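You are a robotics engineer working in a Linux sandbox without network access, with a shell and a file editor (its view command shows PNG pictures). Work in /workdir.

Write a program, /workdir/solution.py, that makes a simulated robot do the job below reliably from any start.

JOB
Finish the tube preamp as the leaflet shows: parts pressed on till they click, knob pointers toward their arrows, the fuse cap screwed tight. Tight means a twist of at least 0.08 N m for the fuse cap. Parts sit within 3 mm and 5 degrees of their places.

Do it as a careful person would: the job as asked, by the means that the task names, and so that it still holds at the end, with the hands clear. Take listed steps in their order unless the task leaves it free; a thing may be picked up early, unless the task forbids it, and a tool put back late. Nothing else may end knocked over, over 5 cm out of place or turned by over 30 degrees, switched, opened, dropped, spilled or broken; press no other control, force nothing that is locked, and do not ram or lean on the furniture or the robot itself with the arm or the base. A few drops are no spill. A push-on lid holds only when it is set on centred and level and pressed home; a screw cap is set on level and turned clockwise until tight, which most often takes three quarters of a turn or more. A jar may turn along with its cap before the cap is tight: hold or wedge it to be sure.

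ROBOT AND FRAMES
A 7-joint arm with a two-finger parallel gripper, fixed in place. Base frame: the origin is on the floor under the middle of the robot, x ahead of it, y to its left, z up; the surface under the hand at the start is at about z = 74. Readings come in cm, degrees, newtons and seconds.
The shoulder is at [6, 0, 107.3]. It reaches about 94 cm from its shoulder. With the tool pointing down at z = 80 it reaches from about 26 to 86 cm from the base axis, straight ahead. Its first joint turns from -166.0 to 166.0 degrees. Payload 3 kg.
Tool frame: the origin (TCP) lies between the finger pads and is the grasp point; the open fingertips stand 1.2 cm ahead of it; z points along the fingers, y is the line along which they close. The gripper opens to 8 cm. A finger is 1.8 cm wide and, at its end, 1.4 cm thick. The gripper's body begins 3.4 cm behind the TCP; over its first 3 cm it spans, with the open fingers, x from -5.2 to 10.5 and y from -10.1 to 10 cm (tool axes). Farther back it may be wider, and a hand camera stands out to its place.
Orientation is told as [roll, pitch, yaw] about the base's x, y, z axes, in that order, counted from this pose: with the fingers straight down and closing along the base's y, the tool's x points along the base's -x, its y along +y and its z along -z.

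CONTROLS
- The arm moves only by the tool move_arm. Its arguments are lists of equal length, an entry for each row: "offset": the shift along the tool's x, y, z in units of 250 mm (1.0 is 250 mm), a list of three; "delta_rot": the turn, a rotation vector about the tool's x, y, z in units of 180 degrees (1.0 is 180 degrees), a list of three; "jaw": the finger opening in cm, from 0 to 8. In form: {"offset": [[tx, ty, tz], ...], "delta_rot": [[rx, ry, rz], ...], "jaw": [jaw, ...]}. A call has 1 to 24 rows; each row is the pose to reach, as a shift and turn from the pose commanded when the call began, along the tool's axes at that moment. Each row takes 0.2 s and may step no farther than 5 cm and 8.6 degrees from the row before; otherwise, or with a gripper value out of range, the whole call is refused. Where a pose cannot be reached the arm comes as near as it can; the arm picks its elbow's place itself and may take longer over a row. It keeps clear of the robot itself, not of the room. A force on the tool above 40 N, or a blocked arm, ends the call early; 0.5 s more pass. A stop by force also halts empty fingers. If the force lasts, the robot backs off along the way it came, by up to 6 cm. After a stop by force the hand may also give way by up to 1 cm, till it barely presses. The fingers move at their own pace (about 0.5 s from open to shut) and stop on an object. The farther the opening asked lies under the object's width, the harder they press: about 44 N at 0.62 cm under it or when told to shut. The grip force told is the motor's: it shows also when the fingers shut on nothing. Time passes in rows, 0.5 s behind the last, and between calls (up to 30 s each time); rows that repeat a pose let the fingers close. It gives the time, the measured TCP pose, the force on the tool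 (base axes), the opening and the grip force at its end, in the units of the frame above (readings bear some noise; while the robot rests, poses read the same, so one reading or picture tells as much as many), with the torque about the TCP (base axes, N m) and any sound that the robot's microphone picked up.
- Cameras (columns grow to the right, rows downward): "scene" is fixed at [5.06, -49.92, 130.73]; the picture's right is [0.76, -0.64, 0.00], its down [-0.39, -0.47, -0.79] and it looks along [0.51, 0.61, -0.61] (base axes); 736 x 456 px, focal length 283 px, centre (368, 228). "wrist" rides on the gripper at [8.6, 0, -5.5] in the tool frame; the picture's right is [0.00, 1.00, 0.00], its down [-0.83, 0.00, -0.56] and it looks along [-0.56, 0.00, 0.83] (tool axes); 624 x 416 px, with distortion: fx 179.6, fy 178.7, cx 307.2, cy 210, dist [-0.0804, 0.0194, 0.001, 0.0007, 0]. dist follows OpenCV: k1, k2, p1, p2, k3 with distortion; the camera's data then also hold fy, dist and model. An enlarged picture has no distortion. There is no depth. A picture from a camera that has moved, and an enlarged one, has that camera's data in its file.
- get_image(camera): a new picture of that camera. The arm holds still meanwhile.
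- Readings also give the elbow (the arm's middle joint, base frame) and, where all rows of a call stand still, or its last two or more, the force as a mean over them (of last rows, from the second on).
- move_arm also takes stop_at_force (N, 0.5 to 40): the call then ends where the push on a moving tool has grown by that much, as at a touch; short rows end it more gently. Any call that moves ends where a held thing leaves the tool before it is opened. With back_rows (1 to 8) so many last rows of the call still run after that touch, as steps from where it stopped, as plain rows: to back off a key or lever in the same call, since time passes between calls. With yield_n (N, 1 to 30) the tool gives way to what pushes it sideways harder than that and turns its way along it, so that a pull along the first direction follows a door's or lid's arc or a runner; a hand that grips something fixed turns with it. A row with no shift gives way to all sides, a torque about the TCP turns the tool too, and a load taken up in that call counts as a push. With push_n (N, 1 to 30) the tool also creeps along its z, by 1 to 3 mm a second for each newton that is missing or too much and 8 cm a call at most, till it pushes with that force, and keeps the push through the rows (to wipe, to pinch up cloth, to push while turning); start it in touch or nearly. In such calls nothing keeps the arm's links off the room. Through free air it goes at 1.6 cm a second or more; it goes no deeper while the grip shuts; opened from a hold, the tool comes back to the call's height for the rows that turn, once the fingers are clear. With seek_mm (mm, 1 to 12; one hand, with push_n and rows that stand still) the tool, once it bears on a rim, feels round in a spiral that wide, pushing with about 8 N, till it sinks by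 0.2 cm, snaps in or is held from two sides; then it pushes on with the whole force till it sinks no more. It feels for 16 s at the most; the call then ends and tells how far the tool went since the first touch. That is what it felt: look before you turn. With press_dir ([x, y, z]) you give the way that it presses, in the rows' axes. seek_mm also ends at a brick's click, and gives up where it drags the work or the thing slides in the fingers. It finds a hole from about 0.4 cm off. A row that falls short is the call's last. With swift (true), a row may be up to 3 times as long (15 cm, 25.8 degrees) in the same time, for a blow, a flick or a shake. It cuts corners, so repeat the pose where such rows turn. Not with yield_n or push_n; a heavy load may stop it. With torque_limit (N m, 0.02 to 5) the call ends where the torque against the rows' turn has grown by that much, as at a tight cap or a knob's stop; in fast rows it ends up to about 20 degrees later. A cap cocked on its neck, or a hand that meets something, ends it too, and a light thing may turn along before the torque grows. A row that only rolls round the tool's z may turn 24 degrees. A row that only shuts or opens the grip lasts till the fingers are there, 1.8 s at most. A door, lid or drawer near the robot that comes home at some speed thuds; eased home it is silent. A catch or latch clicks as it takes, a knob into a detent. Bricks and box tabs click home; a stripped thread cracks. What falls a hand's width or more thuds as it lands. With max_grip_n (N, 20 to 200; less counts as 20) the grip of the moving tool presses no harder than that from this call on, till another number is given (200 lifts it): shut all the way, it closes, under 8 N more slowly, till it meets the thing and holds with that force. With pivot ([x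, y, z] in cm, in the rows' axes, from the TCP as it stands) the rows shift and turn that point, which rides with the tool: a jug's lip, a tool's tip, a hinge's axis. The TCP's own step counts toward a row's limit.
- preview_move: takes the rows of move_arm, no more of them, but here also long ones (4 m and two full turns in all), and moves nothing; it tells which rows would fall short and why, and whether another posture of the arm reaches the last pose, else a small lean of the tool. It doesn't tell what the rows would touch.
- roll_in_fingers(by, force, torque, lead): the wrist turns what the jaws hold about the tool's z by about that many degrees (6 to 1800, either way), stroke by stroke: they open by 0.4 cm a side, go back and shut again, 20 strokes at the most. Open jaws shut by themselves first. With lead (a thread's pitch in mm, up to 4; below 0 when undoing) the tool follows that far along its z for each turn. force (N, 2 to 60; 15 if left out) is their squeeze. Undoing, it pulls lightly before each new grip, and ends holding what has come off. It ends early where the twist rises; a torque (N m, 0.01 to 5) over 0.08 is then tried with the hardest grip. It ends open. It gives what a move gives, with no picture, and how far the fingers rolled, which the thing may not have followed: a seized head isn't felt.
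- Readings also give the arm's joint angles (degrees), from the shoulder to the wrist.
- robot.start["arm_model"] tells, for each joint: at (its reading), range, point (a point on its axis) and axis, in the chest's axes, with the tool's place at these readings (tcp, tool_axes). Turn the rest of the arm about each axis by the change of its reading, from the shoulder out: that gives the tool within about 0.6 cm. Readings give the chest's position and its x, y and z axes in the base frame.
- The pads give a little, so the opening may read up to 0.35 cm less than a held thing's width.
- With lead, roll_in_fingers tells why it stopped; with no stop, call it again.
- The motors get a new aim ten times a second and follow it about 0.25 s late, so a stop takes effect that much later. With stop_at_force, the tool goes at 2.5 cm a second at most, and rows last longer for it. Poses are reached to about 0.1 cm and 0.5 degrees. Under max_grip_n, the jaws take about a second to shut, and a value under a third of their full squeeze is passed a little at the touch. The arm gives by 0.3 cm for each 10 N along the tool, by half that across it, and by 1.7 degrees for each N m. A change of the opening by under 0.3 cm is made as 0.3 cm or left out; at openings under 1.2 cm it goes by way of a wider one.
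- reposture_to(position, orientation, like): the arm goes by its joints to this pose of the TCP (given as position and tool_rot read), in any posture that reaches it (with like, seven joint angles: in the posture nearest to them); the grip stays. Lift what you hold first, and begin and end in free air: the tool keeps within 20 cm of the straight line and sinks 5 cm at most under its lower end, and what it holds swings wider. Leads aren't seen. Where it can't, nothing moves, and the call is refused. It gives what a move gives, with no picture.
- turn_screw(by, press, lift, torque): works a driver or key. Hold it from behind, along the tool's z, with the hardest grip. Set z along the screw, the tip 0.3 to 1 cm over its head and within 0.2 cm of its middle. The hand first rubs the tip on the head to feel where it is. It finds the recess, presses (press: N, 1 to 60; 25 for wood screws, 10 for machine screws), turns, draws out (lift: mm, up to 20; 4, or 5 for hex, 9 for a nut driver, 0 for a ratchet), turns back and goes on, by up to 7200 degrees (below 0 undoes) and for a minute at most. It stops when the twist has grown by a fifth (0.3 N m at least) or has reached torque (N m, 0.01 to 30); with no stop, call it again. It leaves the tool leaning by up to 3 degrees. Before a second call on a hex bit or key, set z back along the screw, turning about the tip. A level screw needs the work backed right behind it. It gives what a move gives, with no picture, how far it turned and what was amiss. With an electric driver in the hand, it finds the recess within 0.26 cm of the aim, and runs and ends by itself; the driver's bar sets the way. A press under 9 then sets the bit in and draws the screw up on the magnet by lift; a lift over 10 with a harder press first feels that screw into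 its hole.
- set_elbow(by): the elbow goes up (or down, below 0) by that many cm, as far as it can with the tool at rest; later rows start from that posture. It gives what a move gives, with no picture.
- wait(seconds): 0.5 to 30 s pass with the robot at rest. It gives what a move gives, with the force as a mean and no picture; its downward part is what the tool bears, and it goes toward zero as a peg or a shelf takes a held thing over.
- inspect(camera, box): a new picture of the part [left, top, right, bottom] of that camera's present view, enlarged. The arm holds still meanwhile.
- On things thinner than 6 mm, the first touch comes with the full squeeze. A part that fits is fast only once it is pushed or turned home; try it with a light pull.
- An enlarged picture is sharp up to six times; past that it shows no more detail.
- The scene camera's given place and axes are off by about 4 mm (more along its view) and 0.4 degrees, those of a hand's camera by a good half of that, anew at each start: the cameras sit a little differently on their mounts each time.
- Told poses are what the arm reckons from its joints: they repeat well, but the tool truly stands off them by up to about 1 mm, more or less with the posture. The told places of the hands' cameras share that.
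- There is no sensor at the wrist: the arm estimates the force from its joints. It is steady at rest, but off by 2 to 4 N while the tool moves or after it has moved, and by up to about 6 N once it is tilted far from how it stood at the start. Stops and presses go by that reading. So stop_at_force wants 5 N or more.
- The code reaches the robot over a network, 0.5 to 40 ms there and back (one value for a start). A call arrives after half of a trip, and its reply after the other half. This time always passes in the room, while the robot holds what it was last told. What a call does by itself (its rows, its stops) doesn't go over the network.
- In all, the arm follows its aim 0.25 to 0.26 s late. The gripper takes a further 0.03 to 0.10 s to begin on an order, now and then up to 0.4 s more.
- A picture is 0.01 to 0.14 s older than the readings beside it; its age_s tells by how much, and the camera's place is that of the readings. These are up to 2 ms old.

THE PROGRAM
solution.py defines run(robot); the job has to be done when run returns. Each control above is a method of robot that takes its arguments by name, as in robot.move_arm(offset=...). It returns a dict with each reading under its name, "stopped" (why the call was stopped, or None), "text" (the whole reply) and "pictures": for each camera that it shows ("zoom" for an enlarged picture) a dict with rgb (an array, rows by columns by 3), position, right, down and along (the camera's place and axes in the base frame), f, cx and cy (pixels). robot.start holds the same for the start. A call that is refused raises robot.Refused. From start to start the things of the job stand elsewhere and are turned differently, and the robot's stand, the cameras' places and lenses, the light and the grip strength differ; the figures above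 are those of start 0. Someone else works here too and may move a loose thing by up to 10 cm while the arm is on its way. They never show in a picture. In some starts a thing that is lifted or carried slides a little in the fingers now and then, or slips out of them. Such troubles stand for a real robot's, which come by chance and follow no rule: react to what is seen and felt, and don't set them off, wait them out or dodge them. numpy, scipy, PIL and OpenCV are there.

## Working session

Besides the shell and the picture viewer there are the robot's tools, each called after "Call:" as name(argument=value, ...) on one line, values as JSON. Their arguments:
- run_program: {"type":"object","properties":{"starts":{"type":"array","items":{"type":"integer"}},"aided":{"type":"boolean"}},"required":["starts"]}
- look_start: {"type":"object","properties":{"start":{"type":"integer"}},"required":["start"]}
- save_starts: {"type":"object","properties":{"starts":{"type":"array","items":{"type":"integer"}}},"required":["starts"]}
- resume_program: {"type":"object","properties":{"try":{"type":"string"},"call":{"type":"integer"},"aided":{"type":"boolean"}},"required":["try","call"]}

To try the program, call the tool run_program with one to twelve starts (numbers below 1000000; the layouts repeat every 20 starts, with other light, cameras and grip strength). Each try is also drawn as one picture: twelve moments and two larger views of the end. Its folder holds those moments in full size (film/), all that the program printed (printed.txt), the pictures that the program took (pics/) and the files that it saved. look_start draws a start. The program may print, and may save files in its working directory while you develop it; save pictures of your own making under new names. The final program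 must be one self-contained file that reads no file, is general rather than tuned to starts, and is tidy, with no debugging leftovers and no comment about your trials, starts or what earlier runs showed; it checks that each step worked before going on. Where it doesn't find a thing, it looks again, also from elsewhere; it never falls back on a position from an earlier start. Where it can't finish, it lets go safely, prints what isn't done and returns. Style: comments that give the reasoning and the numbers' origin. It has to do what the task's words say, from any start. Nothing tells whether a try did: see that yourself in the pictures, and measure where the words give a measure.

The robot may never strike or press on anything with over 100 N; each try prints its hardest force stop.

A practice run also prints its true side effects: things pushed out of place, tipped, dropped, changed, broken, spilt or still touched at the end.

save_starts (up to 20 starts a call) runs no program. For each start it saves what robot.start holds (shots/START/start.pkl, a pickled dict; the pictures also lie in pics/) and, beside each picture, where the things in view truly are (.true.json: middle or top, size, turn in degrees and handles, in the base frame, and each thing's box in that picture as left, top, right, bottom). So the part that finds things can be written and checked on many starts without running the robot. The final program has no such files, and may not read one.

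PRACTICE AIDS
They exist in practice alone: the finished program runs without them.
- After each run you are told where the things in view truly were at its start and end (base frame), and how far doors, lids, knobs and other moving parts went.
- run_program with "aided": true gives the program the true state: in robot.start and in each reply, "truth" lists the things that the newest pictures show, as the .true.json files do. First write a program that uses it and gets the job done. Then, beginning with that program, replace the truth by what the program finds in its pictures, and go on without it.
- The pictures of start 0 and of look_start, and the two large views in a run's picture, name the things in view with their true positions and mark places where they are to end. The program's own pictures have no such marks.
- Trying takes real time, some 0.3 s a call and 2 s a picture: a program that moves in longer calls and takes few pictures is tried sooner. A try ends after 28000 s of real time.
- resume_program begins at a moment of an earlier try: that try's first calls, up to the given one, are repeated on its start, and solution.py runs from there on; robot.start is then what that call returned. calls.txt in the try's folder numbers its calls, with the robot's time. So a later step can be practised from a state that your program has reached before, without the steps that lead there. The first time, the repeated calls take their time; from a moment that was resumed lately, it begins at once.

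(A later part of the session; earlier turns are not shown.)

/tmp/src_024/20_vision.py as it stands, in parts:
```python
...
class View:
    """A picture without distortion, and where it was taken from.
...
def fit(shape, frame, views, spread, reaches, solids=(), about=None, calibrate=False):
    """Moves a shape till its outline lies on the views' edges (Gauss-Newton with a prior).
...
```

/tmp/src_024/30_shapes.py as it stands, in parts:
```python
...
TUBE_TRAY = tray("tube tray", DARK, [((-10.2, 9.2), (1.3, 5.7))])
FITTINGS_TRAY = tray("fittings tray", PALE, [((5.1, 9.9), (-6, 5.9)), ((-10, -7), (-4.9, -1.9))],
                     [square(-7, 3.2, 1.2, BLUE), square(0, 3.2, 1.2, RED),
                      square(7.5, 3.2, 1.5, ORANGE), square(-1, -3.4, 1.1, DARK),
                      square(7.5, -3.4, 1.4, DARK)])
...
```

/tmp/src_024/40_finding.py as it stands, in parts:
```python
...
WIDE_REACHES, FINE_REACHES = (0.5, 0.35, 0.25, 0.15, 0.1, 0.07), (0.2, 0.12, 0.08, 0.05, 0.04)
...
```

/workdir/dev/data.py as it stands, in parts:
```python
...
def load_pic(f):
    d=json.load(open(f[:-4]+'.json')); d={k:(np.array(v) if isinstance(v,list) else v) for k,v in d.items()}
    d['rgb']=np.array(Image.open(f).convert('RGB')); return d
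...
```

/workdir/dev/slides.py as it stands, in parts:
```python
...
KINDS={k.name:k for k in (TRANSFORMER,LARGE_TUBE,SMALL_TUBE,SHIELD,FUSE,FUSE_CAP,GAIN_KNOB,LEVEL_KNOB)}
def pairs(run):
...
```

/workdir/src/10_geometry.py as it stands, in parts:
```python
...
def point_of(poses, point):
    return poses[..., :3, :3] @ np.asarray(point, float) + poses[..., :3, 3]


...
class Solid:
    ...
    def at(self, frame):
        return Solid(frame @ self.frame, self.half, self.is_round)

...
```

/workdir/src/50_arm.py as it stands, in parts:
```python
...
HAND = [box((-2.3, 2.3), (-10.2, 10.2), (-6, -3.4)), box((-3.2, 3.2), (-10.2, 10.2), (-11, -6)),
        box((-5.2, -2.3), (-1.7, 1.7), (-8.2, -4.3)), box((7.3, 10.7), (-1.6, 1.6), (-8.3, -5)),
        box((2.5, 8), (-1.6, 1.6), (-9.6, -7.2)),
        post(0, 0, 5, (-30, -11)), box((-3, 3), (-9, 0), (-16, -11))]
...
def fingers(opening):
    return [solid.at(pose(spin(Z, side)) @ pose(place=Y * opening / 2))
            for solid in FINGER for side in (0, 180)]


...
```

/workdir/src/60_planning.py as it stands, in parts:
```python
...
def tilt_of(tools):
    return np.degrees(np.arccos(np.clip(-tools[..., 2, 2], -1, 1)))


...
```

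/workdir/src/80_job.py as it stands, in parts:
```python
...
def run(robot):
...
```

```bash
cd /workdir; cut -c1-240 runs/026_start34/trace.txt | grep -v "standing\|pin_down" | head -60; echo; cut -c1-240 runs/026_start37/trace.txt | grep -v "standing\|pin_down" | grep -n "follow short" | head; grep -h "left the tool" runs/02*/trace.txt | cut -c1-200
```

```text
[c30 p8 t36]   scan [ 63.98 -17.28  74.  ] 14
[c40 p10 t49]   scan [64.18 32.66 74.  ] 25
[c80 p24 t95]   examine small tube [66.97 39.64 75.79] True true-est [ 0.15 -0.18 -0.05] tilt 90/91
[c90 p26 t106]   examine small tube [49.37 32.72 74.98] True true-est [ 0.15 -0.06 -0.08] tilt 90/90
[c103 p29 t121]   examine small tube [70.85 42.27 75.46] True true-est [ 0.11 -0.09 -0.04] tilt 74/74
[c103 p29 t121] TAKE small tube [71.09 42.49 75.54] lean 66 tilt 16 short 0.71 open 3.50 room 0.35
    refit small tube True shift [-0.    0.04 -0.22] turn 1.4 true-est [ 0.11 -0.13  0.18] tilt 74/73
    in hand: width 1.98 mid shift [ 0.1   0.04 -0.02] foot [0.11 0.05 0.01] turn [-0.08  0.71 -0.14] | true-est [ 0.11 -0.1  -0.04] tilt 74/74
[c114 p31 t137]  SET DOWN
    goal upright [31.36 31.42 74.  ] room 0.32
    in hand: width 1.95 mid shift [ 0.17  0.02 -0.12] foot [ 0.19  0.03 -0.08] turn [-0.05  0.93 -0.13] | true-est [ 0.11  0.01 -0.12] tilt 0/0
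     . 121  {'stop_at_force': 7} [31.95, 30.99, 78.06] foot 74.11 F [1.3, -0.4, 2.5] w 1.95 stopped in row 7: the force on the tool changed by as much as was asked; the commanded pos  
[c124 p32 t152] TAKE small tube [49.45 33.16 75.08] ends tilt 2 short 0.69 open 6.91 room 0.35
    refit small tube True shift [-0.04  0.01 -0.03] turn 0.4 true-est [ 0.19 -0.06 -0.05] tilt 90/90
    in hand: width 5.2 mid shift [-0.01  0.    0.02] foot [-0.02  0.    0.01] turn [-0.26 -0.02  0.26] | true-est [ 0.15 -0.12  0.02] tilt 90/90
[c135 p34 t167]  SET DOWN
    goal lying [39.32 35.66 75.05] room 0.35
    in hand: width 5.2 mid shift [ 0.01 -0.04  0.04] foot [-0.   -0.04  0.03] turn [-0.29 -0.04  0.35] | true-est [ 0.11 -0.17 -0.02] tilt 90/90
     . 141  {'stop_at_force': 7} [41.35, 33.96, 75.75] foot 75.03 F [-0.9, 1.9, 0.9] w 5.2 stopped in row 9: the force on the tool changed by as much as was asked; the commanded pos  
[c153 p37 t186]   examine small tube [41.36 33.97 75.05] True true-est [ 0.08  0.01 -0.05] tilt 90/90
[c153 p37 t186] TAKE small tube [41.32 33.89 75.05] lean 66 tilt 24 short 0.82 open 4.07 room 0.31
    refit small tube True shift [ 0.08  0.   -0.02] turn 1.1 true-est [-0.    0.01 -0.03] tilt 90/91
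    in hand: width 1.98 mid shift [0.18 0.04 0.01] foot [0.26 0.04 0.16] turn [-0.06  3.76 -0.09] | true-est [ 0.04 -0.13  0.04] tilt 90/90
[c164 p39 t202]  SET DOWN
    goal upright [41.35 33.96 74.  ] room 0.35
    in hand: width 1.98 mid shift [0.03 0.02 0.06] foot [0.13 0.02 0.25] turn [-0.07  4.71  0.12] | true-est [ 0.13 -0.01 -0.07] tilt 1/0
     . 171  {'stop_at_force': 7} [41.45, 34.7, 78.1] foot 74.08 F [0.7, 1.7, 2.9] w 1.98 stopped in row 7: the force on the tool changed by as much as was asked; the commanded pos  
[c174 p40 t217] TAKE small tube [67.05 39.68 75.95] ends tilt 1 short 0.95 open 6.83 room 0.31
    refit small tube True shift [ 0.02 -0.05 -0.11] turn 1.2 true-est [ 0.13 -0.13  0.05] tilt 90/90
    in hand: width 5.2 mid shift [-0.07  0.02  0.09] foot [-0.07  0.02  0.08] turn [-0.1  -0.47 -0.  ] | true-est [ 0.14 -0.18 -0.05] tilt 90/89
[c185 p42 t233]  SET DOWN
    goal lying [40.17 -1.24 75.05] room 0.35
    in hand: width 5.2 mid shift [0.03 0.01 0.02] foot [0.02 0.01 0.01] turn [-0.27  0.07  0.28] | true-est [ 0.03 -0.12  0.01] tilt 91/90
     . 192  {'stop_at_force': 7} [42.0, -3.26, 75.87] foot 75.08 F [-0.2, 0.8, 1.2] w 5.2 stopped in row 7: the force on the tool changed by as much as was asked; the commanded pos  
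[c204 p45 t255]   examine small tube [41.5  -3.55 75.05] True true-est [ 0.04 -0.01  0.04] tilt 90/90
[c204 p45 t255] TAKE small tube [40.86 -3.99 75.06] lean 66 tilt 24 short 0.82 open 3.57 room 0.31
    refit small tube True shift [ 0.03  0.02 -0.06] turn 1.1 true-est [ 0.   -0.03  0.1 ] tilt 90/91
    in hand: width 1.98 mid shift [ 0.02  0.01 -0.  ] foot [ 0.01  0.   -0.04] turn [ 0.09 -0.79  0.23] | true-est [-0.08 -0.02  0.05] tilt 90/89
[c215 p47 t270]  SET DOWN
    goal upright [31.49 -3.58 74.  ] room 0.35
    in hand: width 1.98 mid shift [ 0.14 -0.01 -0.13] foot [ 0.19 -0.02 -0.03] turn [0.03 2.51 0.24] | true-est [ 0.01 -0.08 -0.05] tilt 1/0
     . 222  {'stop_at_force': 7} [32.16, -4.1, 78.27] foot 74.10 F [0.6, 0.1, 0.7] w 1.98 stopped in row 7: the force on the tool changed by as much as was asked; the commanded pos  
[c225 p48 t286] TAKE transformer [ 71.48 -13.62  77.99] lean 0 tilt 0 short 0.00 open 5.82 room 0.35
    refit transformer True shift [-0.02  0.01  0.  ] turn 0.0 true-est [ 0.04 -0.19 -0.09] tilt 0/0
    in hand: width 3.38 mid shift [-0.04  0.02  0.04] foot [-0.16  0.01  0.04] turn [ 0.11 -2.08  0.  ] | true-est [ 0.05 -0.19  0.01] tilt 0/0
[c237 p50 t300]  INSTALL (-7, 5.3)
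    goal upright [50.87 16.98 79.06] room 0.35
    in hand: width 3.38 mid shift [ 0.02 -0.04  0.07] foot [-0.03 -0.05  0.07] turn [ 0.26 -0.85  0.  ] | true-est [ 0.09 -0.17 -0.1 ] tilt 0/0
     . 248  {'push_n': 9} [50.92, 16.98, 84.53] foot 79.19 F [0.34, 1.09, 0.82] w 3.38   
     . 249  {'push_n': 9} [50.95, 16.99, 84.52] foot 79.18 F [-0.78, 0.11, 7.63] w 3.38   
     . 250  {'push_n': 16} [50.96, 16.99, 84.52] foot 79.18 F [-1.26, -0.58, 14.62] w 3.38   
     . 251  {'push_n': 20} [50.97, 16.99, 84.51] foot 79.17 F [-2.63, -0.96, 18.69] w 3.38   
     . 252  {'push_n': 24} [50.98, 17.01, 84.5] foot 79.16 F [-3.55, -0.19, 22.47] w 3.38   
     . 253  {'push_n': 27} [50.95, 16.96, 84.44] foot 79.10 F [-2.91, -1.06, 25.01] w 3.38  snap 
     ! follow short None [ 24.2  13.1  -3.3 141.6   2.   24.8  -4.1] miss [-0.03 -0.02  0.75] [0. 0. 0.]
    refit transformer True shift [ 0.   -0.09  0.01] turn 0.0 true-est [ 0.13 -0.09 -0.07] tilt 0/0
[c259 p53 t329] TAKE large tube [ 71.56 -20.2   79.02] lean 0 tilt 0 short 0.00 open 5.58 room 0.35
    refit large tube True shift [-0.04 -0.03 -0.  ] turn 0.0 true-est [-0.01 -0.17 -0.12] tilt 0/0
    in hand: width 2.85 mid shift [-0.07  0.01  0.1 ] foot [-0.11  0.02  0.1 ] turn [-0.12 -0.49 -0.  ] | true-est [-0.02 -0.16 -0.02] tilt 0/0
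[c270 p55 t344]  INSTALL (0, 5.3)

71:     ! follow short None [ -2.4  12.4   7.  143.1  -3.8  24.2  15. ] miss [-0.04 -0.    0.85] [-0.   0.  -0.1]
84:     ! follow short None [ -3.9 -40.3  38.3 173.8  34.8  45.6 109. ] miss [ 0.02 -0.42 -0.43] [-0.4  -0.19  2.2 ]
85:     ! follow short None [ -3.8 -40.3  38.3 173.7  34.8  45.7 109. ] miss [ 0.02 -0.47 -8.59] [-0.5  -0.19  2.2 ]
88:     ! follow short None [ -3.8 -40.3  38.3 173.7  34.8  45.7 109. ] miss [ 0.02 -0.47  0.01] [-0.5  -0.19  2.2 ]
89:     ! follow short None [ -3.8 -40.3  38.3 173.7  34.8  45.7 109. ] miss [ 0.02 -0.47 -8.58] [-0.5  -0.19  2.2 ]
92:     ! follow short None [ -3.8 -40.3  38.3 173.7  34.8  45.7 109. ] miss [ 0.02 -0.47  0.  ] [-0.5  -0.19  2.2 ]
93:     ! follow short None [ -3.8 -40.3  38.3 173.7  34.8  45.7 109. ] miss [ 0.02 -0.47 -8.58] [-0.5  -0.19  2.2 ]
96:     ! follow short None [ -3.8 -40.3  38.3 173.7  34.8  45.7 109. ] miss [ 0.02 -0.47  0.  ] [-0.5  -0.19  2.2 ]
97:     ! follow short None [ -3.8 -40.3  38.3 173.7  34.8  45.7 109. ] miss [ 0.02 -0.47 -8.58] [-0.5  -0.19  2.2 ]
100:     ! follow short None [ -3.8 -40.3  38.3 173.7  34.8  45.7 109. ] miss [ 0.02 -0.47  0.  ] [-0.5  -0.19  2.2 ]
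     . 407  {} [44.13, 17.97, 84.65] foot 80.97 F [-1.1, 0.8, -1.1] w 0.0 stopped in row 4: the held thing left the tool; the commanded pose is now the measured one  
     . 711  {} [59.17, 40.04, 87.38] foot 85.03 F [-1.7, 1.9, 0.9] w 0.0 stopped in row 15: the held thing left the tool; the commanded pose is now the measured on  
     . 243  {} [42.66, 35.41, 83.68] foot 82.78 F [1.4, -1.0, 0.3] w 0.0 stopped in row 4: the held thing left the tool; the commanded pose is now the measured one  
     ! follow short stopped in row 4: the held thing left the tool; the commanded pose is now the measured one [ 12.   21.4  30.4 133.2 -24.3  32.2 -39.5] miss [-11.16  -8.84   0.05] [ 0.24 -2.64 11.3
     . 512  {} [63.79, 2.69, 93.67] foot 88.37 F [3.0, 1.1, 1.2] w 0.0 stopped in row 20: the held thing left the tool; the commanded pose is now the measured on  
     ! follow short stopped in row 20: the held thing left the tool; the commanded pose is now the measured one [ -6.4  15.2   9.1 119.9  -1.7  45.4 -54.8] miss [-11.55  12.02  -0.31] [  -0.44    1.45
```

```bash
cd /workdir; ls runs/026_start24 runs/026_start24/film; cat runs/026_start24/printed.txt; cut -c1-220 runs/026_start24/trace.txt | grep -v "standing\|pin_down\|push_n\|in hand\|refit\|goal" | sed -n 20,100p
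```

```text
runs/026_start24:
calls.txt
film
film.png
log.pkl
pics
printed.txt
solution.py
trace.txt

runs/026_start24/film:
00_0s.png
01_37s.png
02_74s.png
03_118s.png
04_167s.png
05_237s.png
06_365s.png
07_508s.png
08_660s.png
09_773s.png
10_945s.png
11_1053s.png
Trying again: the small tube slipped out of the fingers.
Trying again: the level knob slipped out of the fingers.
The preamp is finished.
[c205 p44 t270] TAKE small tube [40.22 76.73 75.06] ends tilt 20 short 0.90 open 6.69 room 0.34
[c218 p46 t291]  SET DOWN
     . 225  {'stop_at_force': 7} [31.76, 37.61, 75.98] foot 75.07 F [-1.2, 0.4, 1.3] w 5.21 stopped in row 7: the force on the tool changed by as much as was asked; the commanded pos  
[c237 p49 t312]   examine small tube [31.81 37.55 75.05] True true-est [-0.03 -0.09 -0.06] tilt 90/90
[c237 p49 t312] TAKE small tube [31.83 37.59 75.06] lean 66 tilt 25 short 0.82 open 3.78 room 0.28
[c248 p51 t328]  SET DOWN
     . 256  {'stop_at_force': 7} [25.44, 26.66, 77.95] foot 74.02 F [0.2, -0.3, 1.8] w 1.94 stopped in row 7: the force on the tool changed by as much as was asked; the commanded pos  
[c259 p52 t347] TAKE transformer [73.79 34.64 78.01] lean 0 tilt 0 short 0.00 open 5.82 room 0.35
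[c271 p54 t361]  INSTALL (-7, 5.3)
     ! follow short None [ 50.9  24.2  -6.2 123.    4.9  32.3 -17. ] miss [-0.05 -0.07  0.76] [0. 0. 0.]
     ! follow short None [ 51.   21.6  -6.4 123.5   4.2  35.  -16.4] miss [0.27 0.19 0.6 ] [ 0.1 -0.5  0. ]
[c295 p57 t390] TAKE large tube [78.69 30.24 79.02] lean 0 tilt 0 short 0.00 open 4.58 room 0.35
[c306 p59 t404]  INSTALL (0, 5.3)
     ! follow short None [ 52.1  32.3  -6.3 107.1   5.1  40.3 -15.3] miss [-0.1  -0.07  0.57] [-0.   0.1 -0. ]
     ! follow short None [ 52.2  29.9  -6.4 107.6   4.6  42.2 -14.9] miss [0.16 0.08 0.48] [0. 0. 0.]
[c328 p62 t430] TAKE small tube [24.67 26.93 76.65] lean 0 tilt 0 short 0.00 open 4.50 room 0.35
[c340 p64 t450]  INSTALL (-10, 0)
[c362 p67 t478] TAKE small tube [21.24 41.08 76.65] lean 0 tilt 0 short 0.00 open 3.50 room 0.35
[c373 p69 t493]  INSTALL (-4, 0)
[c396 p72 t520] TAKE small tube [44.16 18.02 76.65] lean 0 tilt 0 short 0.00 open 4.50 room 0.35
     . 407  {} [44.13, 17.97, 84.65] foot 80.97 F [-1.1, 0.8, -1.1] w 0.0 stopped in row 4: the held thing left the tool; the commanded pose is now the measured one  
[c407 p74 t534] TROUBLE the small tube slipped out of the fingers
[c421 p77 t548]   examine small tube [44.14 17.96 77.45] True true-est [ 0.02 -0.02  0.03] tilt 90/90
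[c421 p77 t548] TAKE small tube [40.88 19.52 75.07] lean 94 tilt 3 short 0.66 open 3.74 room 0.35
[c432 p79 t564]  SET DOWN
     . 439  {'stop_at_force': 7} [18.53, 44.65, 75.74] foot 75.08 F [-2.0, 1.3, 0.3] w 1.98 stopped in row 8: the force on the tool changed by as much as was asked; the commanded pos  
[c451 p82 t589]   examine small tube [17.61 44.67 75.05] True true-est [ 0.03 -0.   -0.07] tilt 90/91
[c451 p82 t589] TAKE small tube [17.67 44.7  75.07] lean 66 tilt 25 short 0.82 open 3.67 room 0.30
[c462 p84 t603]  SET DOWN
     . 468  {'stop_at_force': 7} [16.83, 44.65, 78.25] foot 74.03 F [-4.8, 2.1, 1.2] w 1.94 stopped in row 7: the force on the tool changed by as much as was asked; the commanded pos  
[c471 p85 t617] TAKE small tube [17.64 44.64 76.65] lean 0 tilt 0 short 0.00 open 4.50 room 0.35
[c483 p87 t634]  INSTALL (2, 0)
     ! follow short None [ 67.3  44.2 -28.9  97.2  27.9  45.7   7.6] miss [-0.06 -0.04  0.57] [0.1 0.1 0. ]
[c505 p90 t662] TAKE shield [42.9  63.93 77.26] lean 0 tilt 0 short 0.00 open 5.04 room 0.35
[c517 p92 t676]  INSTALL (-10, 0)
[c535 p95 t699] TAKE shield [37.96 58.98 77.25] lean 0 tilt 0 short 0.00 open 5.04 room 0.35
[c547 p97 t713]  INSTALL (-4, 0)
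[c566 p100 t737] TAKE shield [33.02 54.03 77.25] lean 0 tilt 0 short 0.00 open 5.04 room 0.35
[c578 p102 t752]  INSTALL (2, 0)
[c599 p105 t776] TAKE fuse [67.95 18.42 76.1 ] lean 0 tilt 0 short 0.00 open 3.00 room 0.35
[c610 p107 t790]  INSTALL (9.5, -4)
[c632 p110 t818] TAKE fuse cap [72.99 23.91 76.07] lean 0 tilt 0 short 0.00 open 4.62 room 0.35
[c643 p112 t832]  INSTALL (9.5, -4)
     . 659 roll_in_fingers {'by': 700, 'force': 20, 'torque': 0.12, 'lead': 1.2} [63.42, 49.23, 82.14] foot 79.54 F [-1.22, 2.6, -1.1] w 3.5   (700.0, [-0.35, -0.11, -0.04])
     . 660 roll_in_fingers {'by': 700, 'force': 20, 'torque': 0.12, 'lead': 1.2} [63.36, 49.26, 82.09] foot 79.49 F [-1.01, 2.8, -1.36] w 3.5 the twist at the wrist rose to the torque asked for  (374.0, [-0.26, -0.11, 0.
[c665 p115 t950] TAKE gain knob [68.75 29.09 75.5 ] lean 0 tilt 0 short 0.00 open 5.30 room 0.35
[c676 p117 t965]  INSTALL (-8.5, -5)
     ! follow short None [  8.5  33.5  25.5 117.5 -25.7  33.7 -96.2] miss [-0.08 -0.02  0.58] [-0.1 -0.  -0.1]
[c698 p120 t990] TAKE level knob [64.1  23.91 75.5 ] lean 0 tilt 0 short 0.00 open 5.30 room 0.35
[c709 p122 t1005]  INSTALL (-0.5, -5)
     . 711  {} [59.17, 40.04, 87.38] foot 85.03 F [-1.7, 1.9, 0.9] w 0.0 stopped in row 15: the held thing left the tool; the commanded pose is now the measured on  
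[c711 p122 t1010] TROUBLE the level knob slipped out of the fingers
[c721 p124 t1017]   examine level knob [59.15 40.05 80.6 ] True true-est [ 0.03 -0.06  0.08] tilt 4/0 yaw 24.0/24.2
[c721 p124 t1017] TAKE level knob [59.87 38.56 79.82] lean 0 tilt 0 short 0.00 open 4.30 room 0.35
[c732 p126 t1031]  INSTALL (-0.5, -5)
[c753 p129 t1053] END cpu 47
```

```bash
cd /workdir; cut -c1-220 runs/026_start21/trace.txt | grep -v "pin_down" | grep -n -A40 "TAKE fuse \[" | head -90
```

```text
168:[c508 p91 t657] TAKE fuse [57.2 28.3 76.1] lean 0 tilt 0 short 0.00 open 3.00 room 0.35
169-    standing fuse sure 0.67 shift [-0.02 -0.05]
170-    refit fuse True shift [-0.02 -0.05 -0.  ] turn 0.0 true-est [ 0.02  0.15 -0.  ] tilt 0/0
171-    in hand: width 0.49 mid shift [-0.09 -0.03  0.1 ] foot [ 0.03 -0.03  0.09] turn [-0.04  4.51  0.  ] | true-est [-0.03  0.13 -0.  ] tilt 0/0
172-[c519 p93 t672]  INSTALL (9.5, -4)
173-    goal upright [42.64 38.65 78.8 ] room 0.26
174-    in hand: width 0.49 mid shift [-0.14 -0.07  0.15] foot [-0.09 -0.07  0.15] turn [-0.2   2.05  0.  ] | true-est [-0.02  0.18 -0.  ] tilt 0/0
175-     . 533  {'push_n': 9} [42.59, 38.71, 82.13] foot 78.77 F [0.26, 1.19, 1.87] w 0.49   
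176-     . 534  {'push_n': 9} [42.61, 38.73, 82.13] foot 78.77 F [-1.04, -0.34, 8.84] w 0.49   
177-    standing fuse sure 0.77 shift [0.05 0.03]
178-    refit fuse True shift [ 0.05  0.03 -0.  ] turn 0.0 true-est [-0.09  0.12  0.  ] tilt 0/0
179-[c540 p96 t696] TAKE fuse cap [62.56 33.53 76.07] lean 0 tilt 0 short 0.00 open 4.62 room 0.35
180-    standing fuse cap sure 0.44 shift [-0.05 -0.01]
181-    refit fuse cap True shift [-0.05 -0.01  0.  ] turn 0.0 true-est [-0.01  0.18  0.02] tilt 0/0
182-    in hand: width 2.18 mid shift [ 0.07 -0.03 -0.06] foot [ 0.03 -0.03 -0.06] turn [-0.04 -1.61  0.  ] | true-est [0.   0.09 0.02] tilt 0/0
183-[c552 p98 t712]  INSTALL (9.5, -4)
184-    goal upright [42.64 38.65 79.7 ] room 0.35
185-    in hand: width 2.18 mid shift [ 0.13 -0.   -0.1 ] foot [ 0.09 -0.   -0.1 ] turn [-0.01 -1.45  0.  ] | true-est [-0.01  0.14  0.09] tilt 0/0
186-     . 565  {'push_n': 9} [42.62, 38.71, 82.39] foot 79.75 F [0.3, 1.94, 0.73] w 2.18   
187-     . 566  {'push_n': 9} [42.61, 38.7, 82.22] foot 79.58 F [-1.64, -0.27, 7.49] w 2.18   
188-     . 568 roll_in_fingers {'by': 700, 'force': 20, 'torque': 0.12, 'lead': 1.2} [42.6, 38.66, 82.02] foot 79.38 F [-0.31, 1.88, -0.14] w 3.5   (700.0, [-0.14, 0.27, 0.04])
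189-     . 569 roll_in_fingers {'by': 700, 'force': 20, 'torque': 0.12, 'lead': 1.2} [42.64, 38.68, 81.96] foot 79.32 F [-0.53, 2.15, -0.15] w 3.52 the twist at the wrist rose to the torque asked for  (371.0, [-0.32, 0.3, 0.
190-    standing fuse cap sure 0.24 shift [-0.17 -0.22]
191-    refit fuse cap False shift [-0.17 -0.22 -0.  ] turn 0.0 true-est [ 0.13  0.37 -0.37] tilt 0/0
192-[c583 p103 t822]   examine fuse cap [42.64 38.65 81.18] False 
193-[c583 p103 t822]   scan [42.64 38.65 81.18] 14
194-[c610 p109 t859]   examine fuse cap [32.61 29.11 75.  ] True true-est [10.56  9.59  5.72] tilt 0/0
195-[c610 p109 t859] TROUBLE the fuse cap did not stay in its socket
196-[c610 p109 t859] TAKE fuse cap [32.04 29.21 75.18] lean 0 tilt 0 short 0.00 open 4.62 room 0.35
197-    standing fuse cap sure 0.07 shift [ 0.04 -0.12]
198-    refit fuse cap False shift [ 0.04 -0.12 -0.  ] turn 0.0 true-est [10.52  9.71  5.72] tilt 0/0
199-[c628 p113 t878]   examine fuse cap [32.04 29.21 75.18] False 
200-[c628 p113 t878]   scan [32.04 29.21 75.18] 14
201-[c655 p119 t915]   examine fuse cap [20.03 33.72 74.94] True true-est [24.61  6.18  5.77] tilt 0/89
202-[c655 p119 t915] TROUBLE the fuse cap was not as it had been seen
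203-[c655 p119 t915] TAKE fuse cap [17.99 32.62 75.13] lean 94 tilt 5 short 0.64 open 4.17 room 0.35
204-    refit fuse cap True shift [-0.01 -0.13 -0.05] turn 2.6 true-est [24.62  6.31  5.82] tilt 0/92
205-[c665 p120 t932] TROUBLE the fingers did not get hold of the fuse cap
206-[c679 p123 t945]   examine fuse cap [17.99 32.62 75.13] False 
207-[c679 p123 t945]   scan [17.99 32.62 75.13] 14
208-[c706 p129 t988]   examine fuse cap [27.45 42.73 75.71] False 
```

```bash
cd /workdir; cat dev/knobs.py | head -30; cat dev/slides.py; grep -h "roll_in_fingers" runs/02[3-6]*/trace.txt | awk '{print $0}' | sed 's/.*w [0-9.]* //' | cut -c1-100 | sort | uniq -c | sort -rn | head -30; df -h /workdir | tail -1; du -sh runs
```

```text
exec(open('/workdir/dev/lib.py').read())
def logged(run):
    L=pickle.load(open(f'/workdir/runs/{run}/log.pkl','rb'))
    fs=[f for f in sorted(glob.glob(f'/workdir/runs/{run}/pics/*.png')) if '/000_' not in f]
    pics={r['pic']:r for r in L['log'] if r['what']=='pic'}
    def view(n):
        r=pics[n]; return View(data.load_pic(fs[n-1]),L['mount'],[o.at(r['tool']) for o in fingers(r['width'])+HAND[:1]],L['light'])
    return L,pics,view
RUNS=['023_start27','024_start23','024_start25','024_start30','024_start35','024_start36','024_start38']
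def knob_cases(runs=RUNS):
    for run in runs:
        L,pics,view=logged(run); seen=set()
        for r in L['log']:
            if r['what']=='hand' and 'knob' in r['kind']:
                K=GAIN_KNOB if 'gain' in r['kind'] else LEVEL_KNOB
                t=[t for t in r['truth'] if t['name']==r['kind']][0]
                F=r['tool']@r['in_hand']
                if (r['kind'],r['pic']-1) not in seen:
                    t0=[t for t in pics[r['pic']-1]['truth'] if t['name']==r['kind']][0]
                    yield run,K,'hover',view(r['pic']-1),F,t0['yaw'],r['tool']
                seen.add((r['kind'],r['pic'])); seen.add((r['kind'],r['pic']+1))
                yield run,K,'hand',view(r['pic']),F,t['yaw'],r['tool']
if __name__=='__main__':
    ims=[]
    for run,K,what,v,F,yaw,T in knob_cases(RUNS[:3]):
        F=pose(spin(Z,yaw),F[:3,3]); t=np.arange(-1.5,1.5,.015)
        P=carry(F,grid(t,t,[2.0])); ims.append(show(v.sample(v.project(P)).reshape(len(t),len(t),3)))
    montage(ims,6)
exec(open('/workdir/dev/lib.py').read())
NAMES = {'transformer': 'plug-in transformer', 'shield': 'tube shield'}
KINDS={k.name:k for k in (TRANSFORMER,LARGE_TUBE,SMALL_TUBE,SHIELD,FUSE,FUSE_CAP,GAIN_KNOB,LEVEL_KNOB)}
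def pairs(run):
    L=pickle.load(open(run+'/log.pkl','rb')); prev=None
    for r in L['log']:
        if r['what']!='hand': continue
        K=KINDS[r['kind']]; m=point_of(r['tool']@r['in_hand'],K.middle)
        c=[t for t in r['truth'] if t['name']==NAMES.get(K.name,K.name)]
        if not c: continue
        t=min(c,key=lambda t:length(np.array(t['centre'])-m)); r['c']=point_of(np.linalg.inv(r['tool']),t['centre']); r['t']=t
        r['dt']=t['tilt']-np.degrees(np.arccos(np.clip((r['tool']@r['in_hand'])[2,2],-1,1)))
        if prev and prev['kind']==r['kind'] and np.allclose(prev['in_hand'],r['in_hand']): yield L,prev,r
        prev=r
if __name__=='__main__':
  for run in sorted(glob.glob(sys.argv[1])):
    out=[]; n=0
    for L,a,b in pairs(run):
        d=b['c']-a['c']; n+=1
        up=(b['tool']@b['in_hand'])[2,2]>.99
        if length(d)>.2 or (up and b['t']['tilt']>2): out.append('%s p%d %s tilt %s'%(b['kind'],b['pic'],d,b['t']['tilt']))
    print(run,n,' | '.join(out))
      1 the twist at the wrist rose to the torque asked for  9.01]|chest position: [0.01, -0.01, 107.3]|ches
      1 the twist at the wrist rose to the torque asked for  8.07]|chest position: [-0.01, -0.0, 107.3]|ches
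      1 the twist at the wrist rose to the torque asked for  5.8]|chest position: [-0.01, -0.01, 107.3]|ches
      1 the twist at the wrist rose to the torque asked for  4.51]|chest position: [0.01, -0.01, 107.3]|ches
      1 the twist at the wrist rose to the torque asked for  29]|chest position: [-0.01, -0.01, 107.28]|ches
      1 the twist at the wrist rose to the torque asked for  .28]|chest position: [-0.0, -0.02, 107.29]|ches
      1 the twist at the wrist rose to the torque asked for  (374.0, [-0.26, -0.11, 0.01])
      1 the twist at the wrist rose to the torque asked for  (371.0, [-0.32, 0.3, 0.08])
      1 the twist at the wrist rose to the torque asked for  (361.0, [-0.16, -0.1, -0.06])
      1 the twist at the wrist rose to the torque asked for  (361.0, [-0.05, 0.1, 0.01])
      1 the twist at the wrist rose to the torque asked for  (359.0, [0.12, 0.03, 0.02])
      1 the twist at the wrist rose to the torque asked for  (359.0, [0.01, -0.22, 0.02])
      1 the twist at the wrist rose to the torque asked for  (356.0, [0.12, -0.07, 0.17])
      1 the twist at the wrist rose to the torque asked for  (355.0, [0.16, 0.15, 0.02])
      1 the twist at the wrist rose to the torque asked for  (322.0, [-0.24, -0.2, -0.01])
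      1 the twist at the wrist rose to the torque asked for   123.1]|chest position: [0.01, 0.0, 107.3]|ches
      1   34.9, -0.2, 107.9, 1.0, 38.3, -10.9]|elbow: [30.29, 5.18, 128.5]|chest position: [-0.01, -0.01, 10
      1   33.1, 1.4, 111.4, -2.1, 35.4, -16.2]|elbow: [27.69, 10.59, 129.29]|chest position: [0.01, -0.01, 1
      1   13.1, -11.6, 147.4, 7.7, 19.4, -19.5]|elbow: [21.0, 2.01, 136.31]|chest position: [-0.01, -0.01, 1
      1   .5, 47.3, -12.7, 86.8, 12.1, 47.0, 74.5]|elbow: [33.29, 8.8, 122.81]|chest position: [0.01, 0.0, 1
      1   .3, 46.0, -0.9, 87.6, 1.5, 47.0, 53.7]|elbow: [33.4, 7.9, 123.29]|chest position: [-0.0, -0.02, 10
      1   .1, 35.9, -4.4, 106.8, 4.6, 37.0, 61.9]|elbow: [29.9, 8.01, 128.1]|chest position: [-0.01, -0.0, 1
      1   , 19.3, -11.2, 136.9, 9.2, 24.8, 55.0]|elbow: [12.98, 16.8, 134.4]|chest position: [0.01, -0.01, 1
      1   (700.0, [0.11, 0.03, 0.15])
      1   (700.0, [0.1, 0.01, 0.26])
      1   (700.0, [0.02, -0.12, 0.05])
      1   (700.0, [0.02, -0.11, 0.04])
      1   (700.0, [0.01, -0.14, -0.07])
      1   (700.0, [-0.35, -0.11, -0.04])
      1   (700.0, [-0.24, -0.01, 0.0])
/dev/vda        252G  3.4G   78G   5% /
2.0G	runs
```

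View /workdir/start0/pics/000_scene.png

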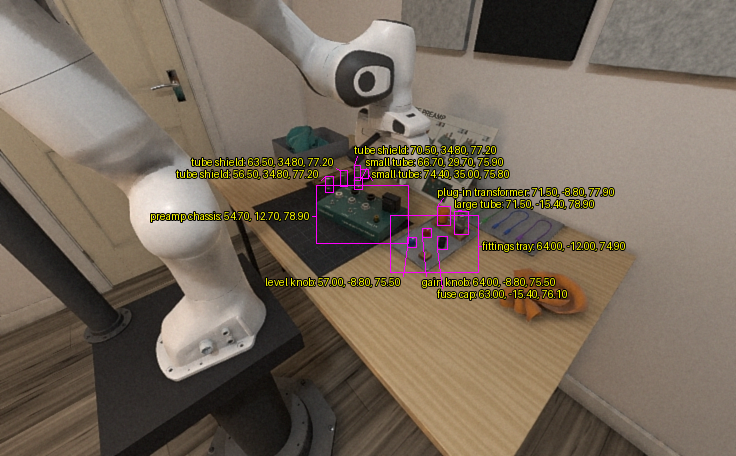

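```bash
cd /workdir; cat > dev/slide2.py <<'EOF'
exec(open('/workdir/dev/slides.py').read().split("if __name__")[0])
import multiprocessing as mp
def job(run):
    out=[]
    fs=[f for f in sorted(glob.glob(run+'/pics/*.png')) if '/000_' not in f]
    for L,a,b in pairs(run):
        K=KINDS[a['kind']]
        def view(r): return View(data.load_pic(fs[r['pic']-1]),L['mount'],[o.at(r['tool']) for o in fingers(r['width'])+HAND[:1]],L['light'])
        va,vb=view(a),view(b)
        sp=(0.3, 0.05, 0.3, 0.3, 5, 0.3)
        Fa,sa=fit(K,a['tool']@a['in_hand'],[va],sp,(0.3,*FINE_REACHES),about=a['tool']); Ha=np.linalg.inv(a['tool'])@Fa
        F0=b['tool']@Ha
        s0=fit(K,F0,[vb],np.full(6,1e-3),[.04],about=b['tool'])[1]
        F1,s1=fit(K,F0,[vb],sp,FINE_REACHES[2:],about=b['tool'])
        F2,s2=fit(K,F0,[vb],(0.3,.05,.3,.3,8,.3),(0.4,0.3,*FINE_REACHES),about=b['tool'])
        H2=np.linalg.inv(b['tool'])@F2
        out.append((run[-11:],K.name,b['pic'],tilt_of(np.linalg.inv(a['in_hand'])),sa,s0,s1,s2,point_of(H2-Ha,K.middle),Rotation.from_matrix(H2[:3,:3]@Ha[:3,:3].T).as_rotvec(degrees=True)[1],b['c']-a['c'],b['t']['tilt'] if (b['tool']@b['in_hand'])[2,2]>.99 else 0))
    return out
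if __name__=='__main__':
    cv2.setNumThreads(1)
    with mp.Pool(2) as pl: R=sum(pl.map(job,sorted(glob.glob(sys.argv[1]))),[])
    pickle.dump(R,open('/tmp/slide2.pkl','wb'))
    R.sort(key=lambda r:r[5]/r[7])
    print(len(R))
    for r in R[:28]: print('%s %-11s p%-3d lean %2.0f  a %.2f old %.2f near %.2f new %.2f'%r[:8],r[8],'%.1f'%r[9],'| true',r[10],r[11])
EOF
export OMP_NUM_THREADS=1; time python3 dev/slide2.py "runs/02[3-6]*"
```

```text
Traceback (most recent call last):
  File "/workdir/dev/slide2.py", line 23, in <module>
    R.sort(key=lambda r:r[5]/r[7])
    ~~~~~~^^^^^^^^^^^^^^^^^^^^^^^^
  File "/workdir/dev/slide2.py", line 23, in <lambda>
    R.sort(key=lambda r:r[5]/r[7])
                        ~~~~^~~~~
ZeroDivisionError: float division by zero

real	0m9.859s
user	0m16.748s
sys	0m0.478s
```

```bash
cd /workdir; sed -i 's|R.sort(key=lambda r:r\[5\]/r\[7\])|R.sort(key=lambda r:(r[5]+.02)/(r[7]+.02))|' dev/slide2.py; export OMP_NUM_THREADS=1; time python3 dev/slide2.py "runs/02[3-6]*"; python3 - <<'EOF'
import pickle,numpy as np
R=pickle.load(open('/tmp/slide2.pkl','rb'))
for k in sorted({r[1] for r in R}):
  for side in (0,1):
    A=np.array([(r[4],r[5],r[7],np.linalg.norm(r[8]),abs(r[9])) for r in R if r[1]==k and (r[3]>45)==side])
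    if len(A): print('%-12s'%k,side,len(A),'min',A.min(0).round(2),'med',np.median(A,0).round(2),'max',A.max(0).round(2))
print([r[:3] for r in R if r[7]<.2])
EOF
```

```text
325
026_start32 small tube  p84  lean  0  a 0.00 old 0.01 near 0.02 new 0.21 [0.08 0.01 0.31] 2.8 | true [-0.12  0.06  0.01] 0
026_start21 small tube  p51  lean 64  a 0.00 old 0.02 near 0.04 new 0.19 [0.22 0.   0.51] 8.6 | true [-0.04  0.16 -0.01] 0
024_start38 small tube  p36  lean 65  a 0.58 old 0.28 near 0.67 new 0.72 [-0.18 -0.01 -0.01] 1.9 | true [ 0.05  0.01 -0.04] 0
024_start25 small tube  p50  lean 66  a 0.65 old 0.34 near 0.77 new 0.77 [ 0.12 -0.01 -0.18] 2.0 | true [ 0.05  0.04 -0.03] 0
026_start37 small tube  p36  lean 65  a 0.63 old 0.33 near 0.65 new 0.74 [ 0.1   0.02 -0.08] 4.8 | true [-0.03 -0.    0.  ] 1
026_start21 transformer p55  lean  0  a 0.00 old 0.09 near 0.14 new 0.22 [-0.15 -0.   -0.16] -2.5 | true [-0.15 -0.07  0.11] 0
026_start33 fuse        p105 lean  0  a 0.41 old 0.39 near 0.84 new 0.84 [-0.18 -0.06  0.17] -1.2 | true [0.1  0.07 0.02] 1
024_start35 small tube  p44  lean 66  a 0.56 old 0.36 near 0.49 new 0.75 [-0.02  0.03  0.04] 5.1 | true [ 0.03  0.04 -0.05] 0
026_start29 small tube  p128 lean 66  a 0.66 old 0.32 near 0.58 new 0.67 [-0.22 -0.05  0.13] 3.2 | true [-0.08 -0.01 -0.01] 0
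024_start23 small tube  p37  lean 66  a 0.66 old 0.39 near 0.77 new 0.79 [-0.02  0.   -0.01] 2.9 | true [-0.11 -0.06  0.01] 1
026_start28 level knob  p131 lean  0  a 0.71 old 0.38 near 0.69 new 0.73 [ 0.01 -0.   -0.12] 1.8 | true [-0.09  0.02 -0.05] 0
026_start33 small tube  p45  lean 65  a 0.62 old 0.34 near 0.36 new 0.64 [-0.17 -0.04  0.15] 7.4 | true [-0.07 -0.12  0.  ] 1
026_start34 transformer p52  lean  0  a 0.73 old 0.41 near 0.75 new 0.77 [ 0.06 -0.06  0.02] 1.0 | true [ 0.18 -0.19  0.11] 0
026_start24 small tube  p44  lean 66  a 0.62 old 0.42 near 0.62 new 0.77 [-0.38 -0.01  0.05] -0.0 | true [-0.07 -0.06 -0.1 ] 1
026_start29 small tube  p51  lean 65  a 0.70 old 0.40 near 0.52 new 0.74 [-0.13  0.01  0.17] 6.2 | true [-0.08  0.06 -0.07] 1
026_start34 small tube  p40  lean 66  a 0.69 old 0.47 near 0.77 new 0.85 [-0.04  0.    0.05] 3.8 | true [-0.15 -0.2   0.1 ] 1
024_start36 shield      p84  lean  0  a 0.69 old 0.41 near 0.63 new 0.73 [-0.05 -0.03 -0.08] -0.3 | true [ 0.12 -0.04  0.04] 0
024_start38 fuse        p91  lean  0  a 0.38 old 0.43 near 0.56 new 0.76 [-0.46 -0.02  0.26] -5.5 | true [ 0.09 -0.    0.06] 0
025_start29 gain knob   p37  lean  0  a 0.75 old 0.40 near 0.63 new 0.71 [0.06 0.04 0.07] -1.1 | true [-0.12  0.    0.08] 0
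024_start36 small tube  p44  lean 66  a 0.72 old 0.44 near 0.56 new 0.77 [ 0.06 -0.01  0.04] 6.3 | true [-0.07 -0.06 -0.06] 0
023_start23 small tube  p54  lean 66  a 0.69 old 0.44 near 0.52 new 0.77 [0.02 0.02 0.15] 7.8 | true [-0.13  0.18 -0.05] 1
026_start33 small tube  p37  lean 66  a 0.52 old 0.44 near 0.57 new 0.76 [ 0.03 -0.03  0.12] 6.2 | true [-0.02 -0.13 -0.04] 0
026_start31 small tube  p61  lean 65  a 0.63 old 0.42 near 0.60 new 0.72 [ 0.01 -0.01  0.11] 7.5 | true [-0.05 -0.02 -0.01] 1
023_start27 small tube  p34  lean 90  a 0.66 old 0.37 near 0.63 new 0.64 [ 0.1  -0.03  0.02] 1.4 | true [ 0.15 -0.03 -0.02] 0
024_start35 small tube  p31  lean 90  a 0.23 old 0.29 near 0.50 new 0.51 [ 0.19  0.01 -0.04] 2.0 | true [0.13 0.04 0.03] 0
024_start35 small tube  p52  lean 64  a 0.67 old 0.45 near 0.67 new 0.79 [0.   0.02 0.  ] 3.2 | true [-0.09  0.07 -0.02] 1
024_start36 fuse        p88  lean  0  a 0.45 old 0.43 near 0.60 new 0.74 [-0.51 -0.05  0.23] -5.8 | true [-0.03 -0.   -0.  ] 0
026_start20 small tube  p35  lean 100  a 0.29 old 0.40 near 0.65 new 0.68 [-0.1  -0.05  0.16] 0.1 | true [ 0.03  0.01 -0.01] 0
fuse         0 16 min [0. 0. 0. 0. 0.] med [0.39 0.51 0.76 0.34 2.27] max [0.45 0.73 0.84 0.57 5.82]
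fuse cap     0 16 min [0. 0. 0. 0. 0.] med [0.73 0.59 0.75 0.08 0.82] max [0.78 0.77 0.8  0.12 3.9 ]
gain knob    0 14 min [0.68 0.4  0.71 0.02 0.  ] med [0.75 0.7  0.77 0.04 0.9 ] max [0.8  0.75 0.83 0.1  3.62]
large tube   0 19 min [0. 0. 0. 0. 0.] med [0.63 0.58 0.63 0.07 0.26] max [0.72 0.67 0.73 0.16 3.68]
level knob   0 12 min [0.67 0.38 0.65 0.03 0.07] med [0.72 0.6  0.72 0.07 1.19] max [0.79 0.74 0.8  0.12 3.79]
shield       0 64 min [0. 0. 0. 0. 0.] med [0.68 0.66 0.73 0.03 0.09] max [0.73 0.77 0.82 0.1  0.65]
small tube   0 48 min [0. 0. 0. 0. 0.] med [0.63 0.5  0.55 0.05 0.47] max [0.71 0.62 0.65 0.32 2.81]
small tube   1 116 min [0. 0. 0. 0. 0.] med [0.58 0.44 0.65 0.1  0.81] max [0.85 0.71 0.85 0.56 9.3 ]
transformer  0 19 min [0. 0. 0. 0. 0.] med [0.7  0.68 0.74 0.04 0.72] max [0.75 0.76 0.79 0.22 2.59]
transformer  1 1 min [0.59 0.54 0.65 0.04 0.5 ] med [0.59 0.54 0.65 0.04 0.5 ] max [0.59 0.54 0.65 0.04 0.5 ]
[('026_start21', 'small tube', 32), ('026_start21', 'small tube', 35), ('026_start21', 'small tube', 40), ('026_start21', 'shield', 43), ('026_start21', 'small tube', 46), ('026_start21', 'small tube', 51), ('026_start21', 'large tube', 60), ('026_start21', 'small tube', 65), ('026_start21', 'small tube', 70), ('026_start21', 'small tube', 75), ('026_start21', 'shield', 80), ('026_start21', 'shield', 85), ('026_start21', 'shield', 90), ('026_start21', 'fuse', 95), ('026_start21', 'fuse cap', 100), ('026_start26', 'small tube', 31), ('026_start26', 'small tube', 36), ('026_start26', 'small tube', 39), ('026_start26', 'small tube', 44), ('026_start26', 'shield', 47), ('026_start26', 'small tube', 50), ('026_start26', 'small tube', 61), ('026_start26', 'transformer', 65), ('026_start26', 'large tube', 70), ('026_start26', 'small tube', 75), ('026_start26',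 'small tube', 80), ('026_start26', 'small tube', 85), ('026_start26', 'shield', 90), ('026_start26', 'shield', 95), ('026_start26', 'shield', 100), ('026_start26', 'fuse', 105), ('026_start26', 'fuse cap', 110), ('026_start32', 'small tube', 31), ('026_start32', 'small tube', 36), ('026_start32', 'small tube', 41), ('026_start32', 'small tube', 44), ('026_start32', 'small tube', 49), ('026_start32', 'shield', 52), ('026_start32', 'small tube', 55), ('026_start32', 'small tube', 60), ('026_start32', 'transformer', 64), ('026_start32', 'large tube', 69), ('026_start32', 'small tube', 74), ('026_start32', 'small tube', 79), ('026_start32', 'shield', 89), ('026_start32', 'shield', 94), ('026_start32', 'shield', 99), ('026_start32', 'fuse', 104), ('026_start32', 'fuse cap', 109)]
real	0m8.653s
user	0m15.529s
sys	0m0.279s
```

```bash
cd /workdir; cat > dev/slide3.py <<'EOF'
exec(open('/workdir/dev/slides.py').read().split("if __name__")[0])
import multiprocessing as mp
def job(run):
    out=[]
    fs=[f for f in sorted(glob.glob(run+'/pics/*.png')) if '/000_' not in f]
    if run[-2:] in ('21','26','32'): return []
    for L,a,b in pairs(run):
        K=KINDS[a['kind']]
        def view(r): return View(data.load_pic(fs[r['pic']-1]),L['mount'],[o.at(r['tool']) for o in fingers(r['width'])+HAND[:1]],L['light'])
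        sol=[o.at(L['fixtures'][fx.name]) for fx in (TUBE_TRAY,FITTINGS_TRAY) for o in fx.solids]
        H=[]
        for r in (a,b):
            F,s=fit(K,r['tool']@r['in_hand'],[view(r)],(0.3, 0.05, 0.3, 0.3, 5, 0.3),(0.3,*FINE_REACHES),sol,about=r['tool']); H.append(np.linalg.inv(r['tool'])@F)
        def d(H1,H0): return np.r_[point_of(H1-H0,K.middle)[[0,2]],(H1-H0)[[0,2],3],Rotation.from_matrix(H1[:3,:3]@H0[:3,:3].T).as_rotvec(degrees=True)[1]]
        out.append((run[-11:],K.name,b['pic'],tilt_of(np.linalg.inv(a['in_hand'])),d(H[1],a['in_hand']),d(H[1],H[0]),b['c']-a['c'],b['t']['tilt'] if (b['tool']@b['in_hand'])[2,2]>.99 else 0))
    return out
if __name__=='__main__':
    cv2.setNumThreads(1)
    with mp.Pool(2) as pl: R=sum(pl.map(job,sorted(glob.glob(sys.argv[1]))),[])
    for k in sorted({r[1] for r in R}):
      for lo,hi in ((0,45),(45,70),(70,180)):
        Q=[r for r in R if r[1]==k and lo<=r[3]<hi and r[7]<3]
        if Q:
          A=np.array([r[4] for r in Q]); D=np.array([r[5] for r in Q])
          print('%-12s'%k,lo,len(Q),'abs mean',A.mean(0),'max',np.abs(A).max(0),' diff max',np.abs(D).max(0))
    for r in R:
        if r[7]>=3: print(r)
EOF
export OMP_NUM_THREADS=1; time python3 dev/slide3.py "runs/02[3-6]*"
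```

```text
fuse         0 13 abs mean [-0.16  0.15 -0.08  0.15  2.72] max [0.29 0.2  0.19 0.2  3.42]  diff max [0.32 0.26 0.33 0.26 2.76]
fuse cap     0 13 abs mean [ 0.07 -0.03  0.02 -0.03 -1.55] max [0.15 0.15 0.12 0.15 4.11]  diff max [0.07 0.13 0.12 0.13 2.48]
gain knob    0 14 abs mean [-0.08  0.07 -0.07  0.07  0.58] max [0.15 0.15 0.15 0.15 2.6 ]  diff max [0.08 0.06 0.13 0.06 3.71]
large tube   0 16 abs mean [-0.02  0.06 -0.09  0.06 -0.96] max [0.07 0.14 0.13 0.14 1.55]  diff max [0.08 0.1  0.11 0.1  0.53]
level knob   0 12 abs mean [-0.05  0.05 -0.03  0.05  0.77] max [0.13 0.14 0.15 0.14 1.96]  diff max [0.08 0.12 0.12 0.12 3.78]
shield       0 52 abs mean [ 0.02 -0.02 -0.01 -0.02 -0.74] max [0.09 0.12 0.13 0.12 2.93]  diff max [0.08 0.08 0.09 0.08 0.6 ]
small tube   0 39 abs mean [ 0.05 -0.07  0.07 -0.07  0.43] max [0.17 0.13 0.19 0.13 1.36]  diff max [0.17 0.09 0.15 0.09 1.74]
small tube   45 47 abs mean [0.02 0.03 0.07 0.13 2.59] max [0.4  0.23 0.43 0.46 7.31]  diff max [0.43 0.26 0.44 0.43 6.98]
small tube   70 49 abs mean [ 0.02  0.01  0.02  0.01 -0.42] max [0.37 0.19 0.23 0.29 7.8 ]  diff max [0.34 0.21 0.24 0.21 4.81]
transformer  0 16 abs mean [ 0.04  0.01 -0.07  0.01 -1.94] max [0.09 0.07 0.16 0.07 3.2 ]  diff max [0.07 0.06 0.1  0.05 1.33]
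transformer  70 1 abs mean [-0.07  0.09 -0.08  0.11 -0.22] max [0.07 0.09 0.08 0.11 0.22]  diff max [0.01 0.03 0.02 0.03 0.04]
('026_start20', 'small tube', 32, np.float64(74.54675965396784), array([-0.46,  0.04, -0.44,  0.12,  1.69]), array([-0.15, -0.04, -0.16, -0.06, -0.58]), array([-0.03, -0.07, -0.05]), 3)
('026_start33', 'small tube', 57, np.float64(65.5412149467335), array([0.07, 0.11, 0.21, 0.39, 6.88]), array([ 0.17, -0.09,  0.23, -0.  ,  2.34]), array([ 0.02, -0.1 ,  0.29]), 8)
real	0m8.011s
user	0m13.047s
sys	0m0.873s
```

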